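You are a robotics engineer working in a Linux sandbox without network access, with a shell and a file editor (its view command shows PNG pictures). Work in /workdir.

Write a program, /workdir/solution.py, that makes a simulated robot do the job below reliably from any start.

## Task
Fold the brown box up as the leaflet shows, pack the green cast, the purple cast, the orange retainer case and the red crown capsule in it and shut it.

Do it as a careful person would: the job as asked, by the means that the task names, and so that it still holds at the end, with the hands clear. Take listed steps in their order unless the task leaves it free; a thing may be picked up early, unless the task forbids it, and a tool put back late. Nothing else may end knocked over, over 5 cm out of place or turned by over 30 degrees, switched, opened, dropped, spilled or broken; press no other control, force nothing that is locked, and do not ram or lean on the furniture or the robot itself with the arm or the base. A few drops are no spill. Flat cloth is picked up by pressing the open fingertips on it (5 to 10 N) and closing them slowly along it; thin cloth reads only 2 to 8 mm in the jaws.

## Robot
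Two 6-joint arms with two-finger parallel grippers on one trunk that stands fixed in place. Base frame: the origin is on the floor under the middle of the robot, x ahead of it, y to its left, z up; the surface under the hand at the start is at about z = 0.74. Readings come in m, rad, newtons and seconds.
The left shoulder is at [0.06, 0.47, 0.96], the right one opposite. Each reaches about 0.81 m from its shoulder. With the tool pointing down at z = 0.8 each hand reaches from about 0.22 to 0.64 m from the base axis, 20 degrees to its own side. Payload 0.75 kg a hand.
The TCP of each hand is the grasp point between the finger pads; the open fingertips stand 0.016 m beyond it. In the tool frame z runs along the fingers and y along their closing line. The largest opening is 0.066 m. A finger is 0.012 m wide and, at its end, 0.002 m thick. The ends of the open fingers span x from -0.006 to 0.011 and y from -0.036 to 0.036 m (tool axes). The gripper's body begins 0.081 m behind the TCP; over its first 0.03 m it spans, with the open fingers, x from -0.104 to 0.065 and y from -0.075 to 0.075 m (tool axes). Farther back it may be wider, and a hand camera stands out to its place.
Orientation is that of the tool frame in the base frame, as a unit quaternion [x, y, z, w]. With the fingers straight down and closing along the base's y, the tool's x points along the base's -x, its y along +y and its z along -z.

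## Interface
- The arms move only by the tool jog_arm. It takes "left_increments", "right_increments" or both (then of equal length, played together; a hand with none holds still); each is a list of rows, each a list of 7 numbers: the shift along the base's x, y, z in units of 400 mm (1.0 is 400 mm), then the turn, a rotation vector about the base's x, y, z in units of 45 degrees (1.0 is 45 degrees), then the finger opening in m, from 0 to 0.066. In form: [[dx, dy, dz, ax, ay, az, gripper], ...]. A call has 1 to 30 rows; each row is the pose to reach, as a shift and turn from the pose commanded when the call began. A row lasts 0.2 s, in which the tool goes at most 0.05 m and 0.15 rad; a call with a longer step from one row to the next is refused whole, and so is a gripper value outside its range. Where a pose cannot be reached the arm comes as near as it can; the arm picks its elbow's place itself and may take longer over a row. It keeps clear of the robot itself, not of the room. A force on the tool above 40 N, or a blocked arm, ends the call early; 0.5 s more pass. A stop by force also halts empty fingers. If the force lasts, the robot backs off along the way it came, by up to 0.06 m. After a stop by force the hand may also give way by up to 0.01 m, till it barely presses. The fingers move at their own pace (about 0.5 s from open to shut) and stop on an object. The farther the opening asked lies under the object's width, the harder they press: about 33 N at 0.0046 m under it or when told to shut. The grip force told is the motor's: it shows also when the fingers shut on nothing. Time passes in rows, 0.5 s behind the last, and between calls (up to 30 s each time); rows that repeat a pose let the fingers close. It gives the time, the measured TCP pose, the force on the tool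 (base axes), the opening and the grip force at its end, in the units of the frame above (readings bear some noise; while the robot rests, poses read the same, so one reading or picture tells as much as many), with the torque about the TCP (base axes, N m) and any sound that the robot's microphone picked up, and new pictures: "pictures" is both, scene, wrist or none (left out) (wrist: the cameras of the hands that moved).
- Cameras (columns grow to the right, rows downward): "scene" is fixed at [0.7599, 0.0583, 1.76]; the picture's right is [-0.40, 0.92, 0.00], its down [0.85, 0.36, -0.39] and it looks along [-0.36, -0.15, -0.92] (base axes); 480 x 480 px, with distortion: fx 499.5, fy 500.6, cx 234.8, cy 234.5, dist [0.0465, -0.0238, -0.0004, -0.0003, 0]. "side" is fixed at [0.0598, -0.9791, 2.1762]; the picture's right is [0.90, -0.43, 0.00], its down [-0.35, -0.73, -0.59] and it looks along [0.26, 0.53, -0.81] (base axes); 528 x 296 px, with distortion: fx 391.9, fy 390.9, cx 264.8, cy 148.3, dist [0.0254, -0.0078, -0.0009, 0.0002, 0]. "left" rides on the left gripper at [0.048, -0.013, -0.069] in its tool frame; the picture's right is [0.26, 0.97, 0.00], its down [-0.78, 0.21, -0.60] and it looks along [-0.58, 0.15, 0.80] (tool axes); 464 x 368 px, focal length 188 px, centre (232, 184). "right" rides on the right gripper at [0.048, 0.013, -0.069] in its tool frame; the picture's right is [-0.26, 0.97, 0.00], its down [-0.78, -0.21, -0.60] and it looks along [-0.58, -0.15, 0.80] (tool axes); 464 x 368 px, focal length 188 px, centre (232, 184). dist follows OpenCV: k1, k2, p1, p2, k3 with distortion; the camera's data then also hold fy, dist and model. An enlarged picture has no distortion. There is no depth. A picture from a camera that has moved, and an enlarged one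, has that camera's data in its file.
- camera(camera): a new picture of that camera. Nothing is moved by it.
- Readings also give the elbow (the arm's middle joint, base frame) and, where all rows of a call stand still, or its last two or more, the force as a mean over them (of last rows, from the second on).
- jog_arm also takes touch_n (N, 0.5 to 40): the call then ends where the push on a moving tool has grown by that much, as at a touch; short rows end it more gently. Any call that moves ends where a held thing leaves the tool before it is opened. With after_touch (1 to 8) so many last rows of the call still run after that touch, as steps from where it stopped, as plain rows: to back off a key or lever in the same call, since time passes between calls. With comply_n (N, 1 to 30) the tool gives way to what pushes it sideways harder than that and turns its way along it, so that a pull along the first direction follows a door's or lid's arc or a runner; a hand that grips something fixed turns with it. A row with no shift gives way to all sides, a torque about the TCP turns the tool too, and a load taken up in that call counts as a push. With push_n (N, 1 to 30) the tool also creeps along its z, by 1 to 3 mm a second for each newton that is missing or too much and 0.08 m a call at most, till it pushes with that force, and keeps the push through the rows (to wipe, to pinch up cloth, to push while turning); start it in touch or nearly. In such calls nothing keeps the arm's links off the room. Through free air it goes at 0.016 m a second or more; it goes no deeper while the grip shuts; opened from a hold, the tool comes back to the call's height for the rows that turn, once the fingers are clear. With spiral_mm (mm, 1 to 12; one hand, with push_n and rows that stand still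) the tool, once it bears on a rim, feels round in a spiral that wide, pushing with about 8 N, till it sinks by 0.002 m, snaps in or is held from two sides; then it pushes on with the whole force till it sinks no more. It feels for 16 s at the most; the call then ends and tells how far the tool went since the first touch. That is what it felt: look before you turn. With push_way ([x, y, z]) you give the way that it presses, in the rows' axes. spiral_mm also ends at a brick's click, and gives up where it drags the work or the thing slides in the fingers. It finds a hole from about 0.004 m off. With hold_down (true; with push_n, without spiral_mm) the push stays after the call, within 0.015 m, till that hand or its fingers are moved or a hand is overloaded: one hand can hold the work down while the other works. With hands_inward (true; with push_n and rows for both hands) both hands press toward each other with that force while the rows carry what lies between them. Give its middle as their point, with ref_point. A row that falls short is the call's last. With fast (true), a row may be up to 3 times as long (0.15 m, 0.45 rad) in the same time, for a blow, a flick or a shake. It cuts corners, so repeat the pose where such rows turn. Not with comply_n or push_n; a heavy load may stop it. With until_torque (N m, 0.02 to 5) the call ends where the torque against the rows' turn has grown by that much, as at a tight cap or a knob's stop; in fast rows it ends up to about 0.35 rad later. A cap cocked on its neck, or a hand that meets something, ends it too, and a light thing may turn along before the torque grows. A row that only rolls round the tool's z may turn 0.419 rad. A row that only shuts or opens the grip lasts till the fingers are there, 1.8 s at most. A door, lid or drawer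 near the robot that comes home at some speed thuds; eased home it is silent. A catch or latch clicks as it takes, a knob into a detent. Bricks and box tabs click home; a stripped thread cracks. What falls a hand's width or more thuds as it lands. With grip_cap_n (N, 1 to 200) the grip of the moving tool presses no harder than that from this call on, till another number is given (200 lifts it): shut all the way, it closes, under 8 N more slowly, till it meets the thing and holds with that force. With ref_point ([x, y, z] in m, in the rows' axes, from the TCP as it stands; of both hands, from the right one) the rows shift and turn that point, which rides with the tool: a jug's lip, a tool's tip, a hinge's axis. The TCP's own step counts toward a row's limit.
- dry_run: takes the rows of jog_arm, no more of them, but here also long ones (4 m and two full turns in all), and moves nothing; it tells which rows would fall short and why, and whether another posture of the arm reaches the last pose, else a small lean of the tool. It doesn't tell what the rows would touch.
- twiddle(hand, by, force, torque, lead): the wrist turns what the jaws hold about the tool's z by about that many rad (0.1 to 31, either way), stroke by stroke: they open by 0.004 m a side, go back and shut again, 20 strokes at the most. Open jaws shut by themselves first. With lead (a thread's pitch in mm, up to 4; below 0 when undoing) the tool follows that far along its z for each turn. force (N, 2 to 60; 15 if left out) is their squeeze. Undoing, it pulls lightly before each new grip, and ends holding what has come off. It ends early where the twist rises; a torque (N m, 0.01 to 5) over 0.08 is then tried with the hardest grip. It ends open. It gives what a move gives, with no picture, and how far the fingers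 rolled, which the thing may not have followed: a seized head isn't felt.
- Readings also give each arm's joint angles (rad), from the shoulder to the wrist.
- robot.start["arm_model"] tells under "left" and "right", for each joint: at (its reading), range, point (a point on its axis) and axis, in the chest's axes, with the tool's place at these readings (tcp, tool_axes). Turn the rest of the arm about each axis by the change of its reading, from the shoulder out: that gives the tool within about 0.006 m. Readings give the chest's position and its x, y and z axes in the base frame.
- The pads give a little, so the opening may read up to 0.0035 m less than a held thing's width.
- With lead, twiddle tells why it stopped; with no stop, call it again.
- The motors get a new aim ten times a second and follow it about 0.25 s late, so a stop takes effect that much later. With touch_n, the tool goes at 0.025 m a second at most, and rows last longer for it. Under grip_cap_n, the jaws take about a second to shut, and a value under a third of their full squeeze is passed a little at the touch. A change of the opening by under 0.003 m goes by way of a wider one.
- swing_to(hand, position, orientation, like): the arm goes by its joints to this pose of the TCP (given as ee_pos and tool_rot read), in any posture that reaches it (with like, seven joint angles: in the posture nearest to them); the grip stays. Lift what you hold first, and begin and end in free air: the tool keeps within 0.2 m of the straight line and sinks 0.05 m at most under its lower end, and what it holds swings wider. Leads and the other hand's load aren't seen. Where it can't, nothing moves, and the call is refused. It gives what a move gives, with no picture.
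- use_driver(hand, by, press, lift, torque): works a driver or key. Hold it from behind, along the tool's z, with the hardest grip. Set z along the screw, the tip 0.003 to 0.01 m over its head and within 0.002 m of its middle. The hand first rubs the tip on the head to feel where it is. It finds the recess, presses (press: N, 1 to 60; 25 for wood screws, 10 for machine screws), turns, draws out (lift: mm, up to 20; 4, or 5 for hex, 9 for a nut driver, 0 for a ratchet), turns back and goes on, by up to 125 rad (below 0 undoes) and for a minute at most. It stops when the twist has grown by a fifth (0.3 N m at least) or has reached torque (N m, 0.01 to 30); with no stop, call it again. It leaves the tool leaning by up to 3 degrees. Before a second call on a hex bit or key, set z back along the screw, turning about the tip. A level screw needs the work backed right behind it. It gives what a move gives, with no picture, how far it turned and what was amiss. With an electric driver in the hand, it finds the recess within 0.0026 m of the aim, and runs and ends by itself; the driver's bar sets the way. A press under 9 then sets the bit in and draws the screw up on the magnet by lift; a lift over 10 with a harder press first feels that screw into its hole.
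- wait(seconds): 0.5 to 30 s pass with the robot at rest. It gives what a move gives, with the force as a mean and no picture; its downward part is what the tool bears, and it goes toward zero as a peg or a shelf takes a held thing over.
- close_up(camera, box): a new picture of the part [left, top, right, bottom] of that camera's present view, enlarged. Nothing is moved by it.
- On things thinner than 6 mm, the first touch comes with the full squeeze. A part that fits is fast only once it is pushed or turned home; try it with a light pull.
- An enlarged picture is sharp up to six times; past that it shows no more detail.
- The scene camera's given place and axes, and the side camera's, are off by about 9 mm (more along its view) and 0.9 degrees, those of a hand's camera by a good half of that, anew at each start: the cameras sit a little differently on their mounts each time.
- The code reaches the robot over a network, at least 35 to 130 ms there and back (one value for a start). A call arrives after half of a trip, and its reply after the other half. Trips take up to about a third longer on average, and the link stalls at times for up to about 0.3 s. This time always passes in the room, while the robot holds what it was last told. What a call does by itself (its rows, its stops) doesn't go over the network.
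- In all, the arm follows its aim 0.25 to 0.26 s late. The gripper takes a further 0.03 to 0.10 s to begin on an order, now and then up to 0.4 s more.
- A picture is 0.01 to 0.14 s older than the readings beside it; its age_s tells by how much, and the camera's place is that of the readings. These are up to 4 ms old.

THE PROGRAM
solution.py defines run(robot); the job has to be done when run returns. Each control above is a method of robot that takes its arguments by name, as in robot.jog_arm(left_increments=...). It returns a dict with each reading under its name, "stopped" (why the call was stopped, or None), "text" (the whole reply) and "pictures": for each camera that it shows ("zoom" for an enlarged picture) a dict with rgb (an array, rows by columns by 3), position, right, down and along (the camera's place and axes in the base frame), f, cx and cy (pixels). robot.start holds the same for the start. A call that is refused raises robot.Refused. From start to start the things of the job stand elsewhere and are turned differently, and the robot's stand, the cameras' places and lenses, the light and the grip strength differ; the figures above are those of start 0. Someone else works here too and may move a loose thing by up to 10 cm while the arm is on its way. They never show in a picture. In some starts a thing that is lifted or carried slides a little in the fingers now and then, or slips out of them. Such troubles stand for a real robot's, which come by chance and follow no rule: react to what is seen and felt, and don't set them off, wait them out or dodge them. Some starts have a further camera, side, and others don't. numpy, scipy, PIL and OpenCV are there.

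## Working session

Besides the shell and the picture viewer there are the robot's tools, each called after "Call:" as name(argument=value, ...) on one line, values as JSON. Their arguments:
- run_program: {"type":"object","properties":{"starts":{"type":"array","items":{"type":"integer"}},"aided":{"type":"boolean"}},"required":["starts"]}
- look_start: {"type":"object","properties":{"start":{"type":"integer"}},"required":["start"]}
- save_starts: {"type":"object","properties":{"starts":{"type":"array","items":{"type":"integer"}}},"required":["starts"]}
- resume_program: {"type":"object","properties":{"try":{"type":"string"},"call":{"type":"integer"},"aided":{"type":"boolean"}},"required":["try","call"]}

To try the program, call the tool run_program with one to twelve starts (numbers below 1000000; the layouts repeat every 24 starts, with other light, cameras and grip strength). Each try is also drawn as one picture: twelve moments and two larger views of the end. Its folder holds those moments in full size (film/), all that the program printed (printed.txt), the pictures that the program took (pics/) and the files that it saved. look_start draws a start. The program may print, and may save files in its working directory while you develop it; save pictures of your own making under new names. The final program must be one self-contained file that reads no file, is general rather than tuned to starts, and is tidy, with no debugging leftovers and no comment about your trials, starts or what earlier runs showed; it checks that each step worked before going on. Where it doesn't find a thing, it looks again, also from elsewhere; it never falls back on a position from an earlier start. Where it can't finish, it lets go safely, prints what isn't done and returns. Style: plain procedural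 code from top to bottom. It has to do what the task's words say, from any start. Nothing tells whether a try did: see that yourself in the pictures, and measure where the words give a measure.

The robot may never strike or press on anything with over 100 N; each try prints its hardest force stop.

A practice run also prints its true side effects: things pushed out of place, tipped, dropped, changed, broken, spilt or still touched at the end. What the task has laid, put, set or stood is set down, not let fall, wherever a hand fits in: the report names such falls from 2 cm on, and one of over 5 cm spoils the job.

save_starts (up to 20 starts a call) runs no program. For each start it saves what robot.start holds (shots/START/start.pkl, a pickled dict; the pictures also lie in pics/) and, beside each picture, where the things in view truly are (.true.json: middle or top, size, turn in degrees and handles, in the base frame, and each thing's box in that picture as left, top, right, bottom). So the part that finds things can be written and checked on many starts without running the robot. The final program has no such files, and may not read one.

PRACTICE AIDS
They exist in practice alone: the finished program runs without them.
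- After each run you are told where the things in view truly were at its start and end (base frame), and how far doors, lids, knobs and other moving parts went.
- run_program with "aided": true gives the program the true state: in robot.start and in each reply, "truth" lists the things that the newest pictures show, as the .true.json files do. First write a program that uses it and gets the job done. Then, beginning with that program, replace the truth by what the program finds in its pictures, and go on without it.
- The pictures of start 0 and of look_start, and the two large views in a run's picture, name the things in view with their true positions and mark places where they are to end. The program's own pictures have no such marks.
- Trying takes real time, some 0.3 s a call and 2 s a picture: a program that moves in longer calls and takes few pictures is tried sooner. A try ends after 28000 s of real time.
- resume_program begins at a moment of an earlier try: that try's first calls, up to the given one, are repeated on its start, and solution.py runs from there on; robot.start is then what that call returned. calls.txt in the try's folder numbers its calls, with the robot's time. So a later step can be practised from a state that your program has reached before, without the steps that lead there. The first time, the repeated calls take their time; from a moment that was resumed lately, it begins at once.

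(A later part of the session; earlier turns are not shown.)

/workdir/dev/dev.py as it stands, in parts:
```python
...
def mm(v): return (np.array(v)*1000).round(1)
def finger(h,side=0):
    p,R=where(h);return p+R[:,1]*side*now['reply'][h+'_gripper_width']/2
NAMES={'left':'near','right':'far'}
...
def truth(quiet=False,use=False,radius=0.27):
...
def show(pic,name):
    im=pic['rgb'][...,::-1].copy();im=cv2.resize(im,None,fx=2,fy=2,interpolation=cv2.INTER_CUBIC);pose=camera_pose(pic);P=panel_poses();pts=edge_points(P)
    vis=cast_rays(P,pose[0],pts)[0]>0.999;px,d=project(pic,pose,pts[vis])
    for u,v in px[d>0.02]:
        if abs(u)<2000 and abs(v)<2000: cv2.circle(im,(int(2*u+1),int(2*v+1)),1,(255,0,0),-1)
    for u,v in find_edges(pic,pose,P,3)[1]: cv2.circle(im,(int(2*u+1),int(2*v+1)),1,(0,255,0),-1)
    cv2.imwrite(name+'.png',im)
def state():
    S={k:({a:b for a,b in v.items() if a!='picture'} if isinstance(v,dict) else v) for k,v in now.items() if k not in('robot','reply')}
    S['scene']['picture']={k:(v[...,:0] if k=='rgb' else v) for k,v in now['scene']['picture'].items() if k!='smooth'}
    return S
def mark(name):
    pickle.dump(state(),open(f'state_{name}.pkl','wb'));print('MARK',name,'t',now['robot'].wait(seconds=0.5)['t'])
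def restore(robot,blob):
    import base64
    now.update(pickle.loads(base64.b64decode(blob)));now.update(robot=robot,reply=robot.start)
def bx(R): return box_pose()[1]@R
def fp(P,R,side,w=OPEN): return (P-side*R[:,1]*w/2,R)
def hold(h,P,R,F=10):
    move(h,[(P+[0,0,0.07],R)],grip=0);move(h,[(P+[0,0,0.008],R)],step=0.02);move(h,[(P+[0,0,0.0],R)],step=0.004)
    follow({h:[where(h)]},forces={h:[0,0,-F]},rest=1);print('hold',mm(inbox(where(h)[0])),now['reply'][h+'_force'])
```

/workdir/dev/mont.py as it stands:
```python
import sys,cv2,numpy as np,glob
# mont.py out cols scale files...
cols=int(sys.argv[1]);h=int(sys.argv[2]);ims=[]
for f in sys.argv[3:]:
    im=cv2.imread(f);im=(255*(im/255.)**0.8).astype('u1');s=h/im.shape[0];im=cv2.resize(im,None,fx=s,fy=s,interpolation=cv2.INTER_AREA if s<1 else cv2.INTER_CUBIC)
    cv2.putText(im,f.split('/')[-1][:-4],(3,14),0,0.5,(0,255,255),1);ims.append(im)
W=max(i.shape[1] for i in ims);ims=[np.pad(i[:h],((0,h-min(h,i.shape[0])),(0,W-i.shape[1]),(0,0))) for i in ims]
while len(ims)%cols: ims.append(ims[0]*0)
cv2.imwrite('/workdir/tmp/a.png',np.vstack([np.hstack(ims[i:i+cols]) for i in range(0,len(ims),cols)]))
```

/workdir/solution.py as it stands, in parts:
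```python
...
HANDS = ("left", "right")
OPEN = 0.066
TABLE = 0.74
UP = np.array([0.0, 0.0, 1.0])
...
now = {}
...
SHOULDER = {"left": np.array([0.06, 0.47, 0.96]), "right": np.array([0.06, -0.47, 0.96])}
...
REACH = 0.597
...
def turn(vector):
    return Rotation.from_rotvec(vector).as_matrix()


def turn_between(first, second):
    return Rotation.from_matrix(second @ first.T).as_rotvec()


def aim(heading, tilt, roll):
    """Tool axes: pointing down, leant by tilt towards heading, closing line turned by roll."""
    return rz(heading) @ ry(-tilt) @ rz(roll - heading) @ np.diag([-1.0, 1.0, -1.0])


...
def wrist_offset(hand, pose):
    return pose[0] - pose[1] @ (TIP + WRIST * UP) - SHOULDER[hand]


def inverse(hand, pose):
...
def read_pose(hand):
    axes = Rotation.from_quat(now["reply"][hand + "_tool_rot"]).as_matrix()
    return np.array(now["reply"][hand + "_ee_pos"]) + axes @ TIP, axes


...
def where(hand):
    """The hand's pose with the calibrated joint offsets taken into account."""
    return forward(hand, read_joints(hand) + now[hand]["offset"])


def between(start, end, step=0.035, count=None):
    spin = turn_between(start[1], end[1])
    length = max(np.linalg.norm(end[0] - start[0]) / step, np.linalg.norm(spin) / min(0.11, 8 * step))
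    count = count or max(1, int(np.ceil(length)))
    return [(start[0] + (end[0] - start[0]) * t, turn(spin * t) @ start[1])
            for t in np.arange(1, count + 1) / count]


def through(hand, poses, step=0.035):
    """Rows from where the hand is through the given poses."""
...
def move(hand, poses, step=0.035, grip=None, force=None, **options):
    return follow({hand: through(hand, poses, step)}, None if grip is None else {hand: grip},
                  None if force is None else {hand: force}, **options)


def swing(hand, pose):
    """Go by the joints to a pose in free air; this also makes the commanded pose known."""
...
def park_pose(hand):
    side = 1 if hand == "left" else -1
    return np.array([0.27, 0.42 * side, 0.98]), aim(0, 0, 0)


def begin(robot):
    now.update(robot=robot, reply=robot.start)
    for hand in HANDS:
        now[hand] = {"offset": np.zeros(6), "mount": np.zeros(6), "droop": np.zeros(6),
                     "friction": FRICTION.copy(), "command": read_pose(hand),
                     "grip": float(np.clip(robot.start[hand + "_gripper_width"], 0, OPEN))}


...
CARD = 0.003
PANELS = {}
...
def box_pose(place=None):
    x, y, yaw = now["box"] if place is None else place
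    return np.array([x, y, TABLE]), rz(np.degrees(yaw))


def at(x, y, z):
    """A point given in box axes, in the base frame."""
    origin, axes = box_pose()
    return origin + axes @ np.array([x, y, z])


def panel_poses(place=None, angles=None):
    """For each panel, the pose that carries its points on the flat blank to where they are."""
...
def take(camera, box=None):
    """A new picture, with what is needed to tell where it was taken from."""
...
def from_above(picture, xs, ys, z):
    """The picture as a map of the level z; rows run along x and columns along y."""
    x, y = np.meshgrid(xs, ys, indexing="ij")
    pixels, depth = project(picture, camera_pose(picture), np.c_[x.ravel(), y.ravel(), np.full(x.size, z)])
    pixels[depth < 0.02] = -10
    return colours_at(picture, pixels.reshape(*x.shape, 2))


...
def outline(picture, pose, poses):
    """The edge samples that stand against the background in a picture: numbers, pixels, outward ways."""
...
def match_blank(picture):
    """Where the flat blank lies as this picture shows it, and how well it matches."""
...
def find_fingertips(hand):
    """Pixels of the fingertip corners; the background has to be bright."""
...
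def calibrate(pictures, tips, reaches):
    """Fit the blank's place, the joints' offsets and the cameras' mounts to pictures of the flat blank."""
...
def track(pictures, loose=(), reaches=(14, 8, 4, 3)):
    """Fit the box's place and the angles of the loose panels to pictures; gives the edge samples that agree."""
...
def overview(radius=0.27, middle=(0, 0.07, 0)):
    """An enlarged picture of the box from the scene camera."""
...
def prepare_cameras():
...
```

View /workdir/tmp/a.png

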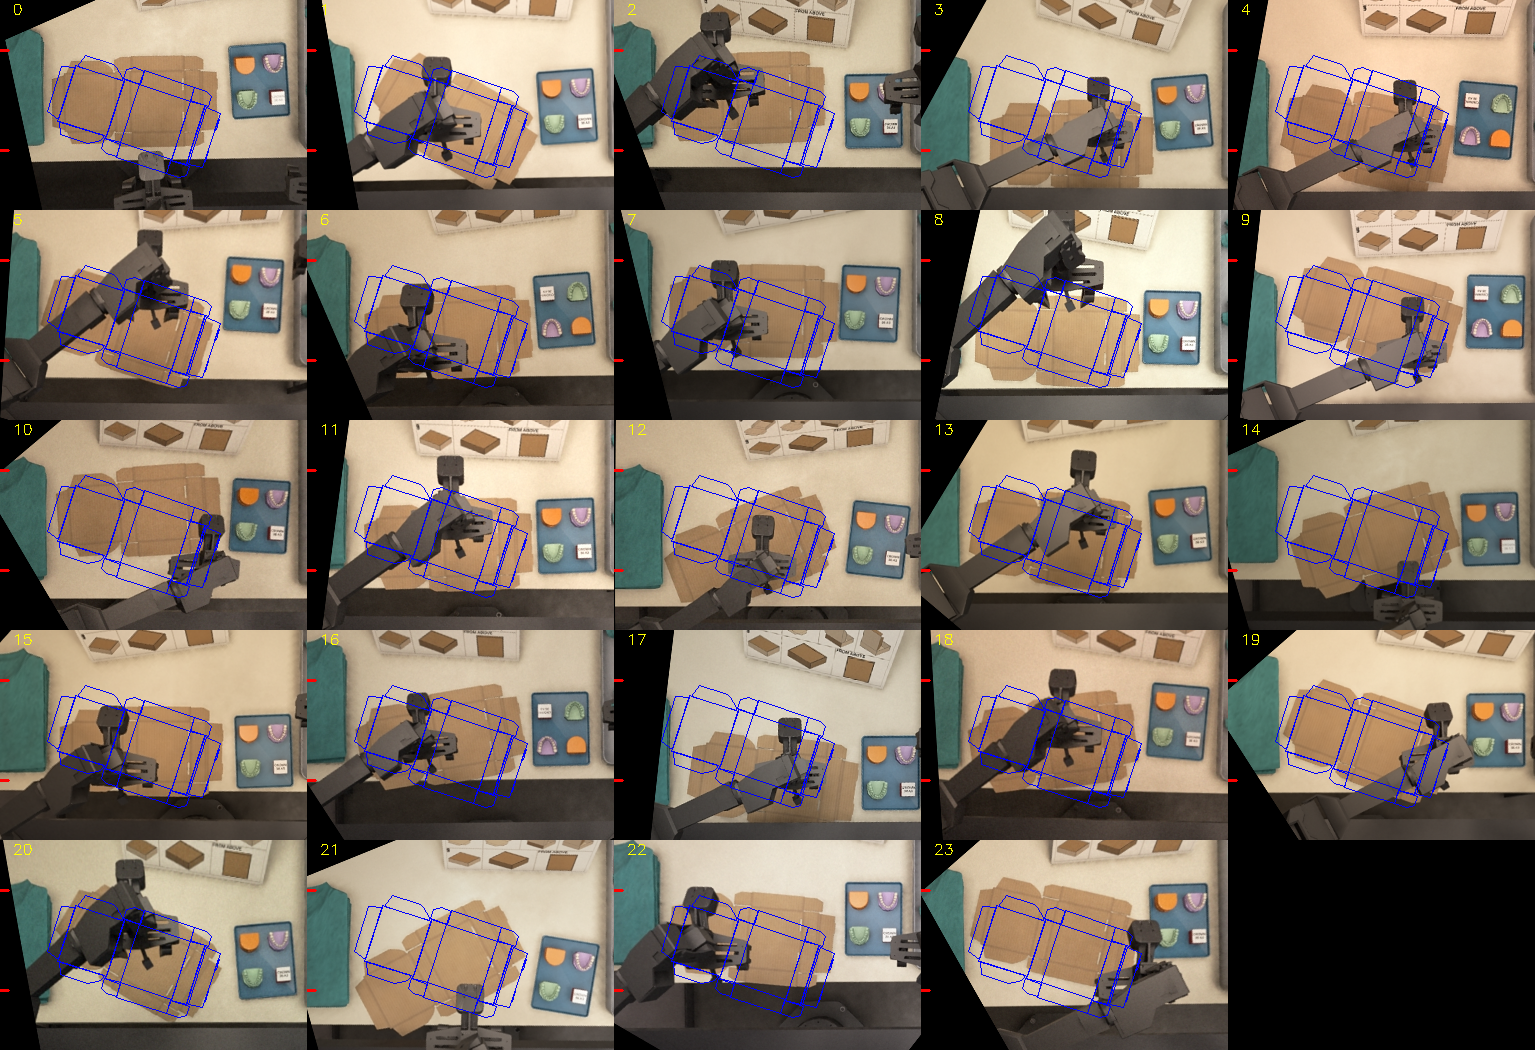

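```bash
cd /workdir && cat > src/d_hands.py <<'E'

# ---------------------------------------------------------------- what the hands do
# Points and tool axes given to these functions are in box axes.

def placed(point, axes):
    return at(*point), box_pose()[1] @ axes


def in_box(point):
    origin, axes = box_pose()
    return axes.T @ (point - origin)


def raised(pose, height):
    return pose[0] + height * UP, pose[1]


def within_reach(hand, pose):
    """The pose, drawn towards the shoulder if it lies too far."""
    w = wrist_offset(hand, pose)
    return pose[0] - w * max(0, 1 - (REACH - 0.015) / np.linalg.norm(w)), pose[1]


def travel(hand, pose, grip, height=0.09):
    """Go up to a safe height, across, and down to the pose."""
    here = where(hand)
    over = [within_reach(hand, raised(p, max(0, TABLE + height - p[0][2]))) for p in (here, pose)]
    first = through(hand, over[:1], 0.025)
    path = first + between(*over) + between(over[1], pose, 0.025)
    follow({hand: path}, {hand: [now[hand]["grip"]] * len(first) + [grip]})


def press(hand, point, axes, force, height=0.09):
    """Hold the card down with the shut fingers."""
    pose = placed(np.add(point, [0, 0, 0.006 * np.sqrt(1 - axes[2, 2] ** 2)]), axes)
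    travel(hand, raised(pose, 0.01), 0.0, height)
    move(hand, [pose], 0.004)
    now[hand]["press"] = force
    follow({hand: [where(hand)] * 3}, forces={hand: np.outer([0.4, 0.7, 1], -force * UP)}, rest=1)


def release(hand, height=0.03):
    """Take the load off a pressing hand before lifting it, so that the box stays where it is."""
    pose, force = where(hand), now[hand]["press"]
    path = [pose] * 3 + between(pose, raised(pose, height), 0.01)
    shares = np.r_[0.6, 0.3, np.zeros(len(path) - 2)]
    follow({hand: path}, forces={hand: np.outer(shares, -force * UP)})


def park(hand, height=0.09):
    travel(hand, park_pose(hand), OPEN, height)


def slide_box(goal, contacts):
    """Drag the box to a new place with both hands pressing on it."""
    for hand, (point, axes) in contacts.items():
        press(hand, point, axes, 8)
    start = now["box"].copy()
    held = {hand: (in_box(where(hand)[0]), where(hand)[1]) for hand in contacts}
    count = 2 + int(np.abs((goal - start) * [1, 1, 0.15]).max() / 0.008)
    paths, forces = {}, {}
    for hand, (point, axes) in held.items():
        poses = [box_pose(start + (goal - start) * t) for t in np.linspace(0, 1, count + 1)]
        points = np.array([origin + turned @ point for origin, turned in poses])
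        ways = np.diff(points, axis=0)
        paths[hand] = [(p, axes) for p in points[1:]]
        forces[hand] = 3 * ways / (np.linalg.norm(ways, axis=1, keepdims=True) + 1e-4) - 8 * UP
    follow(paths, forces=forces)
    now["box"] = np.array(goal, float)
    for hand in contacts:
        release(hand)


def finger_at(point, axes, outward, width):
    """The pose that has the inner corner of the outer finger at the point."""
    closing = axes[:, 1] * np.sign(axes[:, 1] @ outward)
    return placed(point - closing * width / 2, axes)


def finger_place(hand, outward):
    point, axes = where(hand)
    closing = axes[:, 1] * np.sign(axes[:, 1] @ box_pose()[1] @ outward)
    return in_box(point + closing * now["reply"][hand + "_gripper_width"] / 2)


def catch_edge(hand, edge, outward, axes, push):
    """Set the outer finger on the table beside an edge and slide it against the edge, or under it."""
    turned = box_pose()[1]
    travel(hand, finger_at(edge + 0.007 * outward + 0.016 * UP, axes, outward, OPEN), OPEN)
    move(hand, [finger_at(edge + 0.006 * outward, axes, outward, OPEN)], 0.004, force=-3 * UP)
    start = finger_place(hand, outward)
    end = start - outward * ((start - edge) @ outward + 0.001)
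    move(hand, [finger_at(end, axes, outward, OPEN)], 0.003, force=-(push + 4) * turned @ outward - 7 * UP, rest=1)
    return finger_place(hand, outward)


def sweep(hand, hinge, outward, stages):
    """Lead the outer finger round a hinge.

    A stage is the angle, the radius, the tool's axes, and the forces towards the hinge and round it.
    """
    turned, path, forces = box_pose()[1], [], []
    for (a0, r0, axes0, *f0), (a1, r1, axes1, *f1) in zip(stages, stages[1:]):
        count = 1 + int(np.radians(abs(a1 - a0)) * r1 / 0.005)
        for t in np.arange(1, count + 1) / count:
            angle = np.radians(a0 + (a1 - a0) * t)
            ray = np.cos(angle) * outward + np.sin(angle) * UP
            tangent = np.cos(angle) * UP - np.sin(angle) * outward
            inward, onward = np.add(f0, np.subtract(f1, f0) * t)
            axes = turn(turn_between(axes0, axes1) * t) @ axes0
            path.append(finger_at(hinge + (r0 + (r1 - r0) * t) * ray, axes, outward, OPEN))
            forces.append(turned @ (onward * tangent - inward * ray))
    follow({hand: path}, forces={hand: np.array(forces)})
    return polar(finger_place(hand, outward), hinge, outward)


def polar(point, hinge, outward):
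    """Angle and radius of a point about a hinge."""
    out, up = (point - hinge) @ outward, (point - hinge)[2]
    return np.degrees(np.arctan2(up, out)), np.hypot(out, up)

E
cat > src/e_job.py <<'E'

# ---------------------------------------------------------------- the job

# Views of the flat blank for the right hand: place over the base, heading, tilt, roll.
VIEWS = [((0.0, -0.03, 0.21), 50, 12, 60), ((0.0, -0.06, 0.13), 90, 30, 90), ((0.03, -0.09, 0.10), 130, 25, 100),
         ((-0.05, -0.05, 0.12), 10, 35, 60), ((-0.03, -0.08, 0.12), 50, 10, -10), ((0.0, -0.05, 0.14), 80, 35, 170)]
X, Y = np.eye(3)[:2]


def find_table_edge(picture):
    xs = np.arange(0.15, 0.4, 0.002)
    colours = from_above(picture, xs, np.arange(-0.3, 0.4, 0.01), TABLE)
    bright = colours[..., 2] > 0.62 * np.percentile(colours[..., 2], 85)
    wide = cv2.erode(bright.astype("u1"), np.ones((9, 1)), anchor=(0, 0))
    return np.percentile(xs[wide.argmax(0)][wide.any(0)], 25)


def survey():
    """Find the blank and calibrate both arms and all cameras on its outline."""
    for hand in HANDS:
        swing(hand, park_pose(hand))
    plain, tips = take("scene"), {}
    score, now["box"] = match_blank(plain)
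    pictures = [overview()]
    for hand, side in (("right", 1), ("left", -1)):
        for i, ((x, y, z), heading, tilt, roll) in enumerate(VIEWS):
            point = at(0, 0.0 if side > 0 else 0.06, 0) + [x, y * side, z]
            move(hand, [within_reach(hand, (point, aim(heading * side, tilt, roll * side)))], grip=OPEN, rest=1)
            pictures.append(take(hand))
            if i == 1:
                tips[hand] = find_fingertips(hand)
        move(hand, [park_pose(hand)])
    print(score, calibrate(pictures, tips, (30, 24, 14, 8, 5, 4)))
    now["edge"] = find_table_edge(plain)


def lean_for(hand, point):
    """Tool axes, in box axes, leaning away from the shoulder as far as the point needs."""
    reach = at(*point) - SHOULDER[hand]
    heading = np.degrees(np.arctan2(reach[1], reach[0]))
    tilt = np.degrees(np.arcsin(np.clip((np.hypot(*reach[:2]) - 0.56) / 0.216, 0.3, 0.7)))
    return box_pose()[1].T @ aim(heading, tilt, heading)


def look(loose=()):
    return track([overview()], loose, (24, 14, 8, 4, 3))


def place_blank():
    goal = np.array([max(0.375, now["edge"] + 0.11), 0.045, np.radians(-25)])
    for attempt in range(3):
        if (np.abs(goal - now["box"]) < [0.006, 0.01, 0.05]).all():
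            return
        points = {"right": (0, -0.1, CARD), "left": (0, 0.17, CARD)}
        slide_box(goal, {hand: (point, lean_for(hand, point)) for hand, point in points.items()})
        for hand in HANDS:
            park(hand)
        look()
        print("placed", now["box"], goal)
E
cat > dev/check.py <<'E'

# gripper as boxes in the hand's frame (origin midway between the fingertip ends)
def gboxes(w):
    B={'rail':([-0.033,-0.052,-0.135],[0.03,0.052,-0.097]),'dummy':([-0.107,-0.022,-0.145],[-0.03,0.022,-0.097]),
       'cam':([0.035,-0.028,-0.105],[0.062,0.028,-0.078]),'motor':([-0.03,-0.03,-0.24],[0.03,0.03,-0.135])}
    return {k:(np.array(a),np.array(b)) for k,(a,b) in B.items()}
def gpoints(w):
    P={}
    for k,(a,b) in gboxes(w).items():
        g=np.stack(np.meshgrid(*[np.linspace(a[i],b[i],max(2,int((b[i]-a[i])/0.008))) for i in range(3)],indexing='ij'),-1).reshape(-1,3)
        P[k]=g[((g==a)|(g==b)).any(1)]
    F=[]
    for d in np.r_[0:0.03:0.002,0.03:0.1:0.005]:
        hx=min(0.006+0.36*d,0.03);yi=min(0.105*d,0.008);yo=0.002+0.385*d
        for s in(-1,1):
            for x in np.linspace(-hx,hx,7):
                for y in (yi,(yi+yo)/2,yo): F.append([x,s*(w/2+y),-d])
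    F=np.array(F);P['tip']=F[F[:,2]>-0.03];P['finger']=F[F[:,2]<=-0.03];return P
def clearance(hand,pose,w,other=None,angles=None):
    out={};PP=panel_poses(angles=angles)
    for k,g in gpoints(w).items():
        p=g@pose[1].T+pose[0]
        out[k,'table']=(p[:,2]-TABLE).min()
        out[k,'platform']=np.maximum(p[:,0]-0.17,p[:,2]-0.83).min()-0.015
        out[k,'tray']=np.maximum(p[:,1]+0.195,p[:,2]-0.773).min()
        for n,(o,a) in PP.items(): out[k,n]=(((p-o)@a)@PANELS[n]['normals'].T-PANELS[n]['limits']).max(1).min()
        if other:
            q=(p-other[0])@other[1]
            for k2,(a,b) in {**gboxes(0),'fingers':(np.array([-0.02,-0.03,-0.1]),np.array([0.02,0.03,-0.03]))}.items(): out[k,'other '+k2]=np.linalg.norm(np.maximum(0,np.maximum(a-q,q-b)),axis=1).min()-0.015
    return out
_follow=follow
CHECK=[True]
def follow(paths,grips=None,forces=None,rest=0,**o):
    for h,path in paths.items():
        if not CHECK[0]: break
        G=np.atleast_1d((grips or {}).get(h,now[h]['grip']));oh=[x for x in HANDS if x!=h][0];worst={}
        for i in sorted(set(range(0,len(path),3))|{len(path)-1}):
            op=paths[oh][min(i,len(paths[oh])-1)] if oh in paths else where(oh)
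            for k,v in clearance(h,path[i],G[min(i,len(G)-1)],op).items(): worst[k]=min(v,worst.get(k,9))
        bad={k:v for k,v in worst.items() if v<0.003 and not(k[0]=='tip' and not k[1].startswith('other'))}
        Q=np.array([inverse(h,p) for p in path]);rr=max(np.linalg.norm(wrist_offset(h,p)) for p in path)
        import inspect
        who='<'.join(f.function for f in inspect.stack()[1:4])
        if bad or rr>REACH-0.005 or Q[:,4].max()>2.12 or abs(Q[:,5]).max()>2.9 or Q[:,1].max()>1.36: print('  !!',h,who,'reach %.3f pitch %.2f roll %.2f lift %.2f'%(rr,Q[:,4].max(),abs(Q[:,5]).max(),Q[:,1].max()),' '.join('%s/%s %.0f'%(a,b,v*1000) for (a,b),v in bad.items()))
    return _follow(paths,grips,forces,rest,**o)
E
cat > dev/fake.py <<'E'
# offline kinematic run: python3 dev/fake.py edge 'code'
import sys,pickle,numpy as np
sys.path.insert(0,'/workdir')
import solution as s
from scipy.spatial.transform import Rotation
class Rb: start=pickle.load(open('/workdir/shots/1/start.pkl','rb'))
s.begin(Rb);s.prepare_cameras();now=s.now;now['reply']=dict(Rb.start)
def put(h,pose,w):
    now['reply'][h+'_tool_rot']=Rotation.from_matrix(pose[1]).as_quat();now['reply'][h+'_ee_pos']=pose[0]-pose[1]@s.TIP;now['reply'][h+'_gripper_width']=w;now[h]['grip']=w
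def f(paths,grips=None,forces=None,rest=0,**o):
    for h,p in paths.items(): put(h,p[-1],np.atleast_1d((grips or {}).get(h,now[h]['grip']))[-1])
    return True
s._follow=f
s.look=s.track=lambda *a,**k:{n:99 for n in s.PANELS}
s.truth=s.take=s.overview=s.show=s.mark=lambda *a,**k:{}
for h in s.HANDS: put(h,s.park_pose(h),s.OPEN)
now['edge']=float(sys.argv[1]);now['box']=np.array([max(0.375,now['edge']+0.11),0.045,np.radians(-25)])
exec(sys.argv[2],s.__dict__)
E
cat > mk.sh <<'E'
#!/bin/bash
# usage: mk.sh exp.py [state.pkl ...]
cd /workdir; e=$1; shift; cat src/*.py dev/dev.py dev/check.py > solution.py
echo "BLOBS=[" >> solution.py; for f in "$@"; do echo "'$(base64 -w0 $f)'," >> solution.py; done; echo "]" >> solution.py
cat $e >> solution.py; python3 -m py_compile solution.py
E
python3 - <<'E'
s=open('/workdir/dev/dev.py').read()
a=s.index('def mark');b=s.index('def bx')
s=s[:a]+'''def mark(name):
    r=now['robot'].wait(seconds=0.5);S=state();S['at']=np.r_[r['left_ee_pos'],r['right_ee_pos'],r['t']]
    pickle.dump(S,open(f'state_{name}.pkl','wb'));print('MARK',name,'t',r['t'])
def restore(robot):
    import base64
    r=robot.start;at_=np.r_[r['left_ee_pos'],r['right_ee_pos'],r['t']]
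    S=min((pickle.loads(base64.b64decode(b)) for b in BLOBS),key=lambda S:np.abs((S['at']-at_)*([1]*6+[0.001])).sum())
    now.update(S);now.update(robot=robot,reply=robot.start)
'''+s[b:s.index('def hold')]
open('/workdir/dev/dev.py','w').write(s)
E
cat > tmp/e.py <<'E'
def run(robot):
    begin(robot);prepare_cameras();CHECK[0]=False;t=time.process_time();survey();print(time.process_time()-t,now['box'],np.degrees(now['box'][2]),now['edge'])
    for h in HANDS: print(h,np.degrees(now[h]['offset']).round(2),mm(now[h]['mount']))
    truth();mark('survey');CHECK[0]=True
    place_blank();truth();show(overview(),'tr0')
    mark('placed')
E
./mk.sh tmp/e.py; python3 dev/fake.py 0.32 "now['box']=np.array([0.41,0.04,0.49]);place_blank()"; python3 - <<'E'
import pickle,sys,numpy as np,cv2
sys.path.insert(0,'/workdir')
import solution as s
s.now['scene']={'mount':np.zeros(6)}
for i in range(24):
    st=pickle.load(open(f'/workdir/shots/{i}/start.pkl','rb'));p=dict(st['pictures']['scene'],camera='scene');p['smooth']=p['rgb'].astype('f4')
    print(i,round(s.find_table_edge(p),3),end='; ')
E
```

```text
placed [ 0.43    0.045  -0.4363] [ 0.43    0.045  -0.4363]
0 0.268; 1 0.212; 2 0.25; 3 0.19; 4 0.178; 5 0.244; 6 0.252; 7 0.272; 8 0.217; 9 0.172; 10 0.216; 11 0.24; 12 0.194; 13 0.234; 14 0.242; 15 0.252; 16 0.15; 17 0.174; 18 0.268; 19 0.264; 20 0.206; 21 0.196; 22 0.152; 23 0.254; 
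```

```bash
cd /workdir && python3 - <<'E'
s=open('src/e_job.py').read()
a=s.index('def find_table_edge');b=s.index('def survey')
s=s[:a]+'''def find_table_edge(picture):
    """How far ahead the table begins: the first place behind which all is bright."""
    xs = np.arange(0.14, 0.38, 0.002)
    red = from_above(picture, xs, np.arange(-0.15, 0.3, 0.01), TABLE)[..., 0]
    dark = red < 0.5 * np.percentile(red[-20:], 75)
    dark = cv2.morphologyEx(dark.astype("u1"), cv2.MORPH_OPEN, np.ones((3, 1)))
    edges = xs[::-1][dark[::-1].argmax(0)]
    edges = edges[edges < 0.35]
    return np.percentile(edges, 70) if len(edges) > 5 else 0.3


'''+s[b:]
open('src/e_job.py','w').write(s)
E
./mk.sh tmp/e.py; python3 - <<'E'
import pickle,sys,numpy as np,cv2
sys.path.insert(0,'/workdir')
import solution as s
s.now['scene']={'mount':np.zeros(6)}
for i in range(24):
    st=pickle.load(open(f'/workdir/shots/{i}/start.pkl','rb'));p=dict(st['pictures']['scene'],camera='scene');p['smooth']=p['rgb'].astype('f4')
    print(i,round(s.find_table_edge(p),3),end='; ')
E
```

```text
0 0.27; 1 0.212; 2 0.248; 3 0.282; 4 0.284; 5 0.244; 6 0.311; 7 0.27; 8 0.216; 9 0.179; 10 0.214; 11 0.242; 12 0.276; 13 0.232; 14 0.268; 15 0.261; 16 0.3; 17 0.294; 18 0.268; 19 0.262; 20 0.202; 21 0.194; 22 0.32; 23 0.254; 
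```

Call:
run_program(starts=[21,22,3], aided=true)

```text
start 21: the program ran to its end; ended at 152 s after 77 calls; force stops 0; side effects: none; picture: runs/019_start21/film.png
truly, at the start (base frame, m): brown box middle [0.409, 0.042, 0.741], turned 28.0 degrees; green cast middle [0.315, -0.22, 0.758], turned -99.0 degrees; brown box inside top [0.408, 0.044, 0.743], turned 28.0 degrees; purple cast middle [0.403, -0.319, 0.758], turned -99.0 degrees; orange retainer case middle [0.418, -0.235, 0.757], turned -99.0 degrees; red crown capsule middle [0.303, -0.308, 0.755], turned -99.0 degrees; teal t-shirt middle [0.386, -0.55, 0.785], its own corners (two of the hem, then the upper outer ends) [[0.43, -0.414, 0.746], [0.404, -0.55, 0.745], [0.309, -0.464, 0.747], [0.465, -0.48, 0.745]], the middle of its top edge [0.377, -0.69, 0.753], 13% lying open; brown box left side middle [0.308, -0.012, 0.741], turned to 0.0 degrees (shut 90.0, open 0.0); brown box left back ear middle [0.26, 0.08, 0.741], turned to 0.0 degrees (shut 90.0, open 0.0); grey laundry basket middle [0.515, -0.55, 0.765], turned -90.0 degrees; dispatch tray middle [0.36, -0.27, 0.746], turned -99.0 degrees; brown box left front ear middle [0.359, -0.106, 0.741], turned to -0.0 degrees (shut 90.0, open 0.0); brown box back wall middle [0.36, 0.134, 0.741], turned to -0.0 degrees (shut 90.0, open 0.0); teal t-shirt middle [0.636, -0.55, 0.785], its own corners (two of the hem, then the upper outer ends) [[0.66, -0.41, 0.746], [0.654, -0.548, 0.745], [0.548, -0.476, 0.747], [0.704, -0.471, 0.745]], the middle of its top edge [0.646, -0.69, 0.753], 13% lying open; brown box front wall middle [0.458, -0.05, 0.741], turned to -0.0 degrees (shut 90.0, open 0.0); brown box left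 lid wing middle [0.22, 0.175, 0.741], turned to 0.0 degrees (shut 90.0, open 0.0)
truly, at the end (base frame, m): brown box middle [0.393, 0.036, 0.742], turned -15.0 degrees; green cast middle [0.315, -0.22, 0.758], turned -99.0 degrees; brown box inside top [0.393, 0.037, 0.743], turned -15.0 degrees; purple cast middle [0.403, -0.319, 0.758], turned -99.0 degrees; orange retainer case middle [0.418, -0.235, 0.757], turned -99.0 degrees; red crown capsule middle [0.303, -0.308, 0.755], turned -99.0 degrees; teal t-shirt middle [0.386, -0.55, 0.785], its own corners (two of the hem, then the upper outer ends) [[0.43, -0.414, 0.746], [0.404, -0.55, 0.745], [0.309, -0.464, 0.747], [0.465, -0.48, 0.745]], the middle of its top edge [0.377, -0.69, 0.753], 13% lying open; folded teal t-shirt middle [0.452, 0.503, 0.769], turned -89.0 degrees; dispatch tray middle [0.36, -0.27, 0.746], turned -99.0 degrees; brown box left lid wing middle [0.347, 0.262, 0.742], turned to 0.8 degrees (shut 90.0, open 0.0); folded teal t-shirt middle [0.457, 0.507, 0.749], turned -91.0 degrees; brown box lid flap middle [0.472, 0.323, 0.742], turned to 0.6 degrees (shut 90.0, open 0.0); brown box left back ear middle [0.31, 0.166, 0.742], turned to 0.0 degrees (shut 90.0, open 0.0); brown box lid middle [0.447, 0.232, 0.741], turned to 0.0 degrees (shut 90.0, open 0.0); grey laundry basket middle [0.515, -0.55, 0.765], turned -90.0 degrees; brown box inner wall middle [0.351, -0.114, 0.742], turned to 0.1 degrees (shut 90.0, open 0.0)
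truly, parts that move: brown box left side turns from 90 (shut) to 0 (open) degrees: 0 at the start, 0 to 0.1 on the way, 0.1 at the end; brown box left back ear turns from 90 (shut) to 0 (open) degrees: 0 at the start, 0 to 0 on the way, 0 at the end; brown box left front ear turns from 90 (shut) to 0 (open) degrees: -0 at the start, -0 to 0.1 on the way, 0.1 at the end; brown box back wall turns from 90 (shut) to 0 (open) degrees: -0 at the start, -0.1 to -0 on the way, -0 at the end; brown box front wall turns from 90 (shut) to 0 (open) degrees: -0 at the start, -0 to -0 on the way, -0 at the end; brown box left lid wing turns from 90 (shut) to 0 (open) degrees: 0 at the start, 0 to 0.8 on the way, 0.8 at the end; brown box lid flap turns from 90 (shut) to 0 (open) degrees: 0 at the start, 0 to 0.6 on the way, 0.6 at the end; brown box right lid wing turns from 90 (shut) to 0 (open) degrees: 0 at the start, 0 to 0.3 on the way, 0.3 at the end
0.9628447 [np.int64(312), np.int64(154), np.int64(174), np.int64(178), np.int64(111), np.int64(144), np.int64(146), np.int64(190), np.int64(198), np.int64(175), np.int64(177), np.int64(115), np.int64(127)]
5.809474739 [0.4099 0.0429 0.4879] 27.95609929217374 0.20800000000000007
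left [ 0.03 -0.24  0.13 -0.37 -0.29  1.53] [ 6.5  1.2 -8.3 -2.3 -6.2 -3.5]
right [ 0.5   0.04 -0.43 -0.52 -0.18  0.1 ] [ 2.2  6.7 -5.1  2.4  3.2  0.2]
      T ([0.409, 0.042, 0.741], 28.0, 0) 
MARK survey t 66.1
placed [ 0.3959  0.0334 -0.287 ] [ 0.375   0.045  -0.4363]
placed [ 0.3994  0.0358 -0.1964] [ 0.375   0.045  -0.4363]
placed [ 0.3932  0.0363 -0.2722] [ 0.375   0.045  -0.4363]
      T ([0.393, 0.036, 0.742], -15.0, 0) 
MARK placed t 151.8

start 22: the program ran to its end; ended at 150 s after 77 calls; force stops 0; side effects: none; picture: runs/019_start22/film.png
truly, at the start (base frame, m): brown box middle [0.439, 0.025, 0.741], turned -6.0 degrees; green cast middle [0.446, -0.232, 0.758], turned -91.0 degrees; brown box inside top [0.439, 0.027, 0.743], turned -6.0 degrees; purple cast middle [0.547, -0.317, 0.758], turned -91.0 degrees; orange retainer case middle [0.549, -0.231, 0.757], turned -91.0 degrees; red crown capsule middle [0.447, -0.321, 0.755], turned -91.0 degrees; brown box left side middle [0.326, 0.036, 0.741], turned to 0.0 degrees (shut 90.0, open 0.0); brown box left back ear middle [0.336, 0.14, 0.741], turned to 0.0 degrees (shut 90.0, open 0.0); brown box left front ear middle [0.315, -0.07, 0.741], turned to -0.0 degrees (shut 90.0, open 0.0); brown box back wall middle [0.449, 0.129, 0.741], turned to -0.0 degrees (shut 90.0, open 0.0); brown box front wall middle [0.429, -0.078, 0.741], turned to -0.0 degrees (shut 90.0, open 0.0); teal t-shirt middle [0.486, -0.55, 0.785], its own corners (two of the hem, then the upper outer ends) [[0.53, -0.414, 0.746], [0.504, -0.55, 0.745], [0.409, -0.464, 0.747], [0.565, -0.48, 0.745]], the middle of its top edge [0.477, -0.69, 0.753], 13% lying open; brown box wall top middle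 [0.427, -0.104, 0.741], turned to -0.0 degrees (shut 90.0, open 0.0); dispatch tray middle [0.497, -0.274, 0.746], turned -91.0 degrees; brown box inner wall middle [0.424, -0.129, 0.741], turned to 0.0 degrees (shut 90.0, open 0.0); brown box right side middle [0.553, 0.014, 0.741], turned to 0.0 degrees (shut 90.0, open 0.0)
truly, at the end (base frame, m): brown box middle [0.431, 0.036, 0.742], turned -19.0 degrees; green cast middle [0.446, -0.232, 0.758], turned -91.0 degrees; brown box inside top [0.431, 0.037, 0.743], turned -19.0 degrees; purple cast middle [0.547, -0.317, 0.758], turned -91.0 degrees; orange retainer case middle [0.549, -0.231, 0.757], turned -91.0 degrees; red crown capsule middle [0.447, -0.321, 0.755], turned -91.0 degrees; brown box left lid wing middle [0.399, 0.265, 0.742], turned to 0.3 degrees (shut 90.0, open 0.0); teal t-shirt middle [0.486, -0.55, 0.785], its own corners (two of the hem, then the upper outer ends) [[0.53, -0.414, 0.746], [0.504, -0.55, 0.745], [0.409, -0.464, 0.747], [0.565, -0.48, 0.745]], the middle of its top edge [0.477, -0.69, 0.753], 13% lying open; folded teal t-shirt middle [0.552, 0.502, 0.769], turned -89.0 degrees; brown box left back ear middle [0.357, 0.171, 0.742], turned to 0.0 degrees (shut 90.0, open 0.0); dispatch tray middle [0.497, -0.274, 0.746], turned -91.0 degrees; brown box lid flap middle [0.528, 0.317, 0.742], turned to 0.3 degrees (shut 90.0, open 0.0); folded teal t-shirt middle [0.557, 0.507, 0.749], turned -91.0 degrees; brown box lid middle [0.497, 0.228, 0.741], turned to 0.0 degrees (shut 90.0, open 0.0); brown box inner wall middle [0.38, -0.111, 0.742], turned to -0.0 degrees (shut 90.0, open 0.0); brown box back wall middle [0.465, 0.134, 0.742], turned to -0.0 degrees (shut 90.0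, open 0.0)
truly, parts that move: brown box left side turns from 90 (shut) to 0 (open) degrees: 0 at the start, 0 to 0.1 on the way, 0.1 at the end; brown box left back ear turns from 90 (shut) to 0 (open) degrees: 0 at the start, 0 to 0 on the way, 0 at the end; brown box left front ear turns from 90 (shut) to 0 (open) degrees: -0 at the start, -0 to 0.1 on the way, 0.1 at the end; brown box back wall turns from 90 (shut) to 0 (open) degrees: -0 at the start, -0.1 to -0 on the way, -0 at the end; brown box front wall turns from 90 (shut) to 0 (open) degrees: -0 at the start, -0 to -0 on the way, -0 at the end; brown box wall top turns from 90 (shut) to 0 (open) degrees: -0 at the start, -0 to 0.4 on the way, 0.4 at the end; brown box inner wall turns from 90 (shut) to 0 (open) degrees: 0 at the start, 0 to 0 on the way, -0 at the end; brown box right side turns from 90 (shut) to 0 (open) degrees: 0 at the start, 0 to 0.2 on the way, 0.2 at the end
0.9329351 [np.int64(322), np.int64(181), np.int64(165), np.int64(183), np.int64(124), np.int64(110), np.int64(150), np.int64(158), np.int64(133), np.int64(146), np.int64(123), np.int64(154), np.int64(102)]
5.927106648 [ 0.4366  0.0255 -0.0943] -5.405269652207838 0.30400000000000016
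left [ 0.63 -0.35  0.26 -1.62  0.76 -0.82] [ 0.7  2.7  1.6 -0.9 -4.6 37.1]
right [-0.37  0.34 -0.54  0.8   1.39  2.02] [ -6.6   4.7   2.8  -2.8 -11.1  -3. ]
      T ([0.439, 0.025, 0.741], -6.0, 0) 
MARK survey t 66.2
placed [ 0.4352  0.0327 -0.2577] [ 0.414   0.045  -0.4363]
placed [ 0.4318  0.0346 -0.3033] [ 0.414   0.045  -0.4363]
placed [ 0.4278  0.0358 -0.33  ] [ 0.414   0.045  -0.4363]
      T ([0.431, 0.036, 0.742], -19.0, 0) 
MARK placed t 149.8

start 3: the program ran to its end; ended at 118 s after 65 calls; force stops 0; side effects: none; picture: runs/019_start3/film.png
truly, at the start (base frame, m): brown box middle [0.308, -0.007, 0.741], turned 0.0 degrees; green cast middle [0.351, -0.233, 0.758], turned -85.0 degrees; brown box inside top [0.308, -0.006, 0.743], turned 0.0 degrees; purple cast middle [0.46, -0.308, 0.758], turned -85.0 degrees; orange retainer case middle [0.454, -0.222, 0.757], turned -85.0 degrees; red crown capsule middle [0.361, -0.322, 0.755], turned -85.0 degrees; brown box left side middle [0.194, -0.006, 0.741], turned to 0.0 degrees (shut 90.0, open 0.0); brown box front wall middle [0.307, -0.112, 0.741], turned to -0.0 degrees (shut 90.0, open 0.0); brown box back wall middle [0.309, 0.097, 0.741], turned to -0.0 degrees (shut 90.0, open 0.0); brown box wall top middle [0.307, -0.137, 0.741], turned to -0.0 degrees (shut 90.0, open 0.0); brown box right side middle [0.422, -0.008, 0.741], turned to 0.0 degrees (shut 90.0, open 0.0); brown box left back ear middle [0.195, 0.097, 0.741], turned to 0.0 degrees (shut 90.0, open 0.0); brown box left front ear middle [0.193, -0.113, 0.741], turned to -0.0 degrees (shut 90.0, open 0.0); brown box inner wall middle [0.307, -0.163, 0.741], turned to 0.0 degrees (shut 90.0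, open 0.0); brown box right back ear middle [0.423, 0.095, 0.741], turned to 0.0 degrees (shut 90.0, open 0.0); brown box right front ear middle [0.421, -0.115, 0.741], turned to -0.0 degrees (shut 90.0, open 0.0)
truly, at the end (base frame, m): brown box middle [0.379, 0.044, 0.742], turned -23.0 degrees; green cast middle [0.351, -0.233, 0.758], turned -85.0 degrees; brown box inside top [0.38, 0.046, 0.743], turned -23.0 degrees; purple cast middle [0.46, -0.308, 0.758], turned -85.0 degrees; orange retainer case middle [0.454, -0.222, 0.757], turned -85.0 degrees; red crown capsule middle [0.361, -0.322, 0.755], turned -85.0 degrees; teal t-shirt middle [0.336, -0.55, 0.785], its own corners (two of the hem, then the upper outer ends) [[0.38, -0.414, 0.746], [0.354, -0.55, 0.745], [0.259, -0.464, 0.747], [0.415, -0.48, 0.745]], the middle of its top edge [0.327, -0.69, 0.753], 13% lying open; folded teal t-shirt middle [0.402, 0.503, 0.769], turned -89.0 degrees; folded teal t-shirt middle [0.407, 0.507, 0.749], turned -91.0 degrees; brown box left lid wing middle [0.364, 0.275, 0.742], turned to 0.4 degrees (shut 90.0, open 0.0); dispatch tray middle [0.406, -0.271, 0.746], turned -85.0 degrees; grey laundry basket middle [0.465, -0.55, 0.765], turned -90.0 degrees; brown box left back ear middle [0.315, 0.185, 0.742], turned to 0.0 degrees (shut 90.0, open 0.0); brown box lid flap middle [0.496, 0.318, 0.742], turned to 0.6 degrees (shut 90.0, open 0.0); brown box lid middle [0.459, 0.231, 0.741], turned to 0.0 degrees (shut 90.0, open 0.0); teal t-shirt middle [0.586, -0.55, 0.785], its own corners (two of the hem, then the upper outer ends) [[0.61, -0.41, 0.746], [0.604, -0.548, 0.745], [0.498, -0.476, 0.747], [0.654, -0.471, 0.745]], the middle of its top edge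 [0.596, -0.69, 0.753], 13% lying open
truly, parts that move: brown box left side turns from 90 (shut) to 0 (open) degrees: 0 at the start, 0 to 0.1 on the way, 0.1 at the end; brown box front wall turns from 90 (shut) to 0 (open) degrees: -0 at the start, -0.1 to -0 on the way, -0 at the end; brown box back wall turns from 90 (shut) to 0 (open) degrees: -0 at the start, -0.1 to -0 on the way, -0 at the end; brown box wall top turns from 90 (shut) to 0 (open) degrees: -0 at the start, -0 to 1.1 on the way, 1.1 at the end; brown box right side turns from 90 (shut) to 0 (open) degrees: 0 at the start, 0 to 0.2 on the way, 0.2 at the end; brown box left back ear turns from 90 (shut) to 0 (open) degrees: 0 at the start, 0 to 0 on the way, 0 at the end; brown box left front ear turns from 90 (shut) to 0 (open) degrees: -0 at the start, -0 to 0.1 on the way, 0.1 at the end; brown box inner wall turns from 90 (shut) to 0 (open) degrees: 0 at the start, 0 to 0 on the way, -0 at the end
0.91455156 [np.int64(284), np.int64(200), np.int64(205), np.int64(217), np.int64(132), np.int64(96), np.int64(178), np.int64(180), np.int64(158), np.int64(145), np.int64(113), np.int64(168), np.int64(119)]
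6.947219301 [ 0.305  -0.0094 -0.0114] -0.653824079785575 0.17400000000000004
left [-0.04 -0.05 -0.17 -0.68  0.62 -0.66] [ 3.7 -6.4 -0.9  0.  -6.5 -3.8]
right [-0.08  0.02 -0.1  -1.33  1.98 -1.86] [-2.1 -0.2  5.7  0.1  6.1  2.5]
      T ([0.308, -0.007, 0.741], 0.0, 0) 
MARK survey t 63.5
placed [ 0.3701  0.0383 -0.352 ] [ 0.375   0.045  -0.4363]
placed [ 0.3764  0.0423 -0.4077] [ 0.375   0.045  -0.4363]
      T ([0.379, 0.044, 0.742], -23.0, 0) 
MARK placed t 117.6
```

```bash
cd /workdir && ls src runs/019_start22 && python3 dev/mont.py 3 480 runs/019_start21/tr0.png runs/019_start22/tr0.png runs/019_start3/tr0.png && grep -n "s wait" runs/019_start*/calls.txt
```

```text
runs/019_start22:
calls.txt
film
film.png
pics
printed.txt
solution.py
state_placed.pkl
state_survey.pkl
tr0.png

src:
a_arm.py
b_box.py
c_see.py
d_hands.py
d_job.py
e_job.py
runs/019_start21/calls.txt:38:38 66.1 s wait
runs/019_start21/calls.txt:77:77 151.8 s wait
runs/019_start22/calls.txt:38:38 66.2 s wait
runs/019_start22/calls.txt:77:77 149.8 s wait
runs/019_start3/calls.txt:38:38 63.5 s wait
runs/019_start3/calls.txt:65:65 117.6 s wait
```

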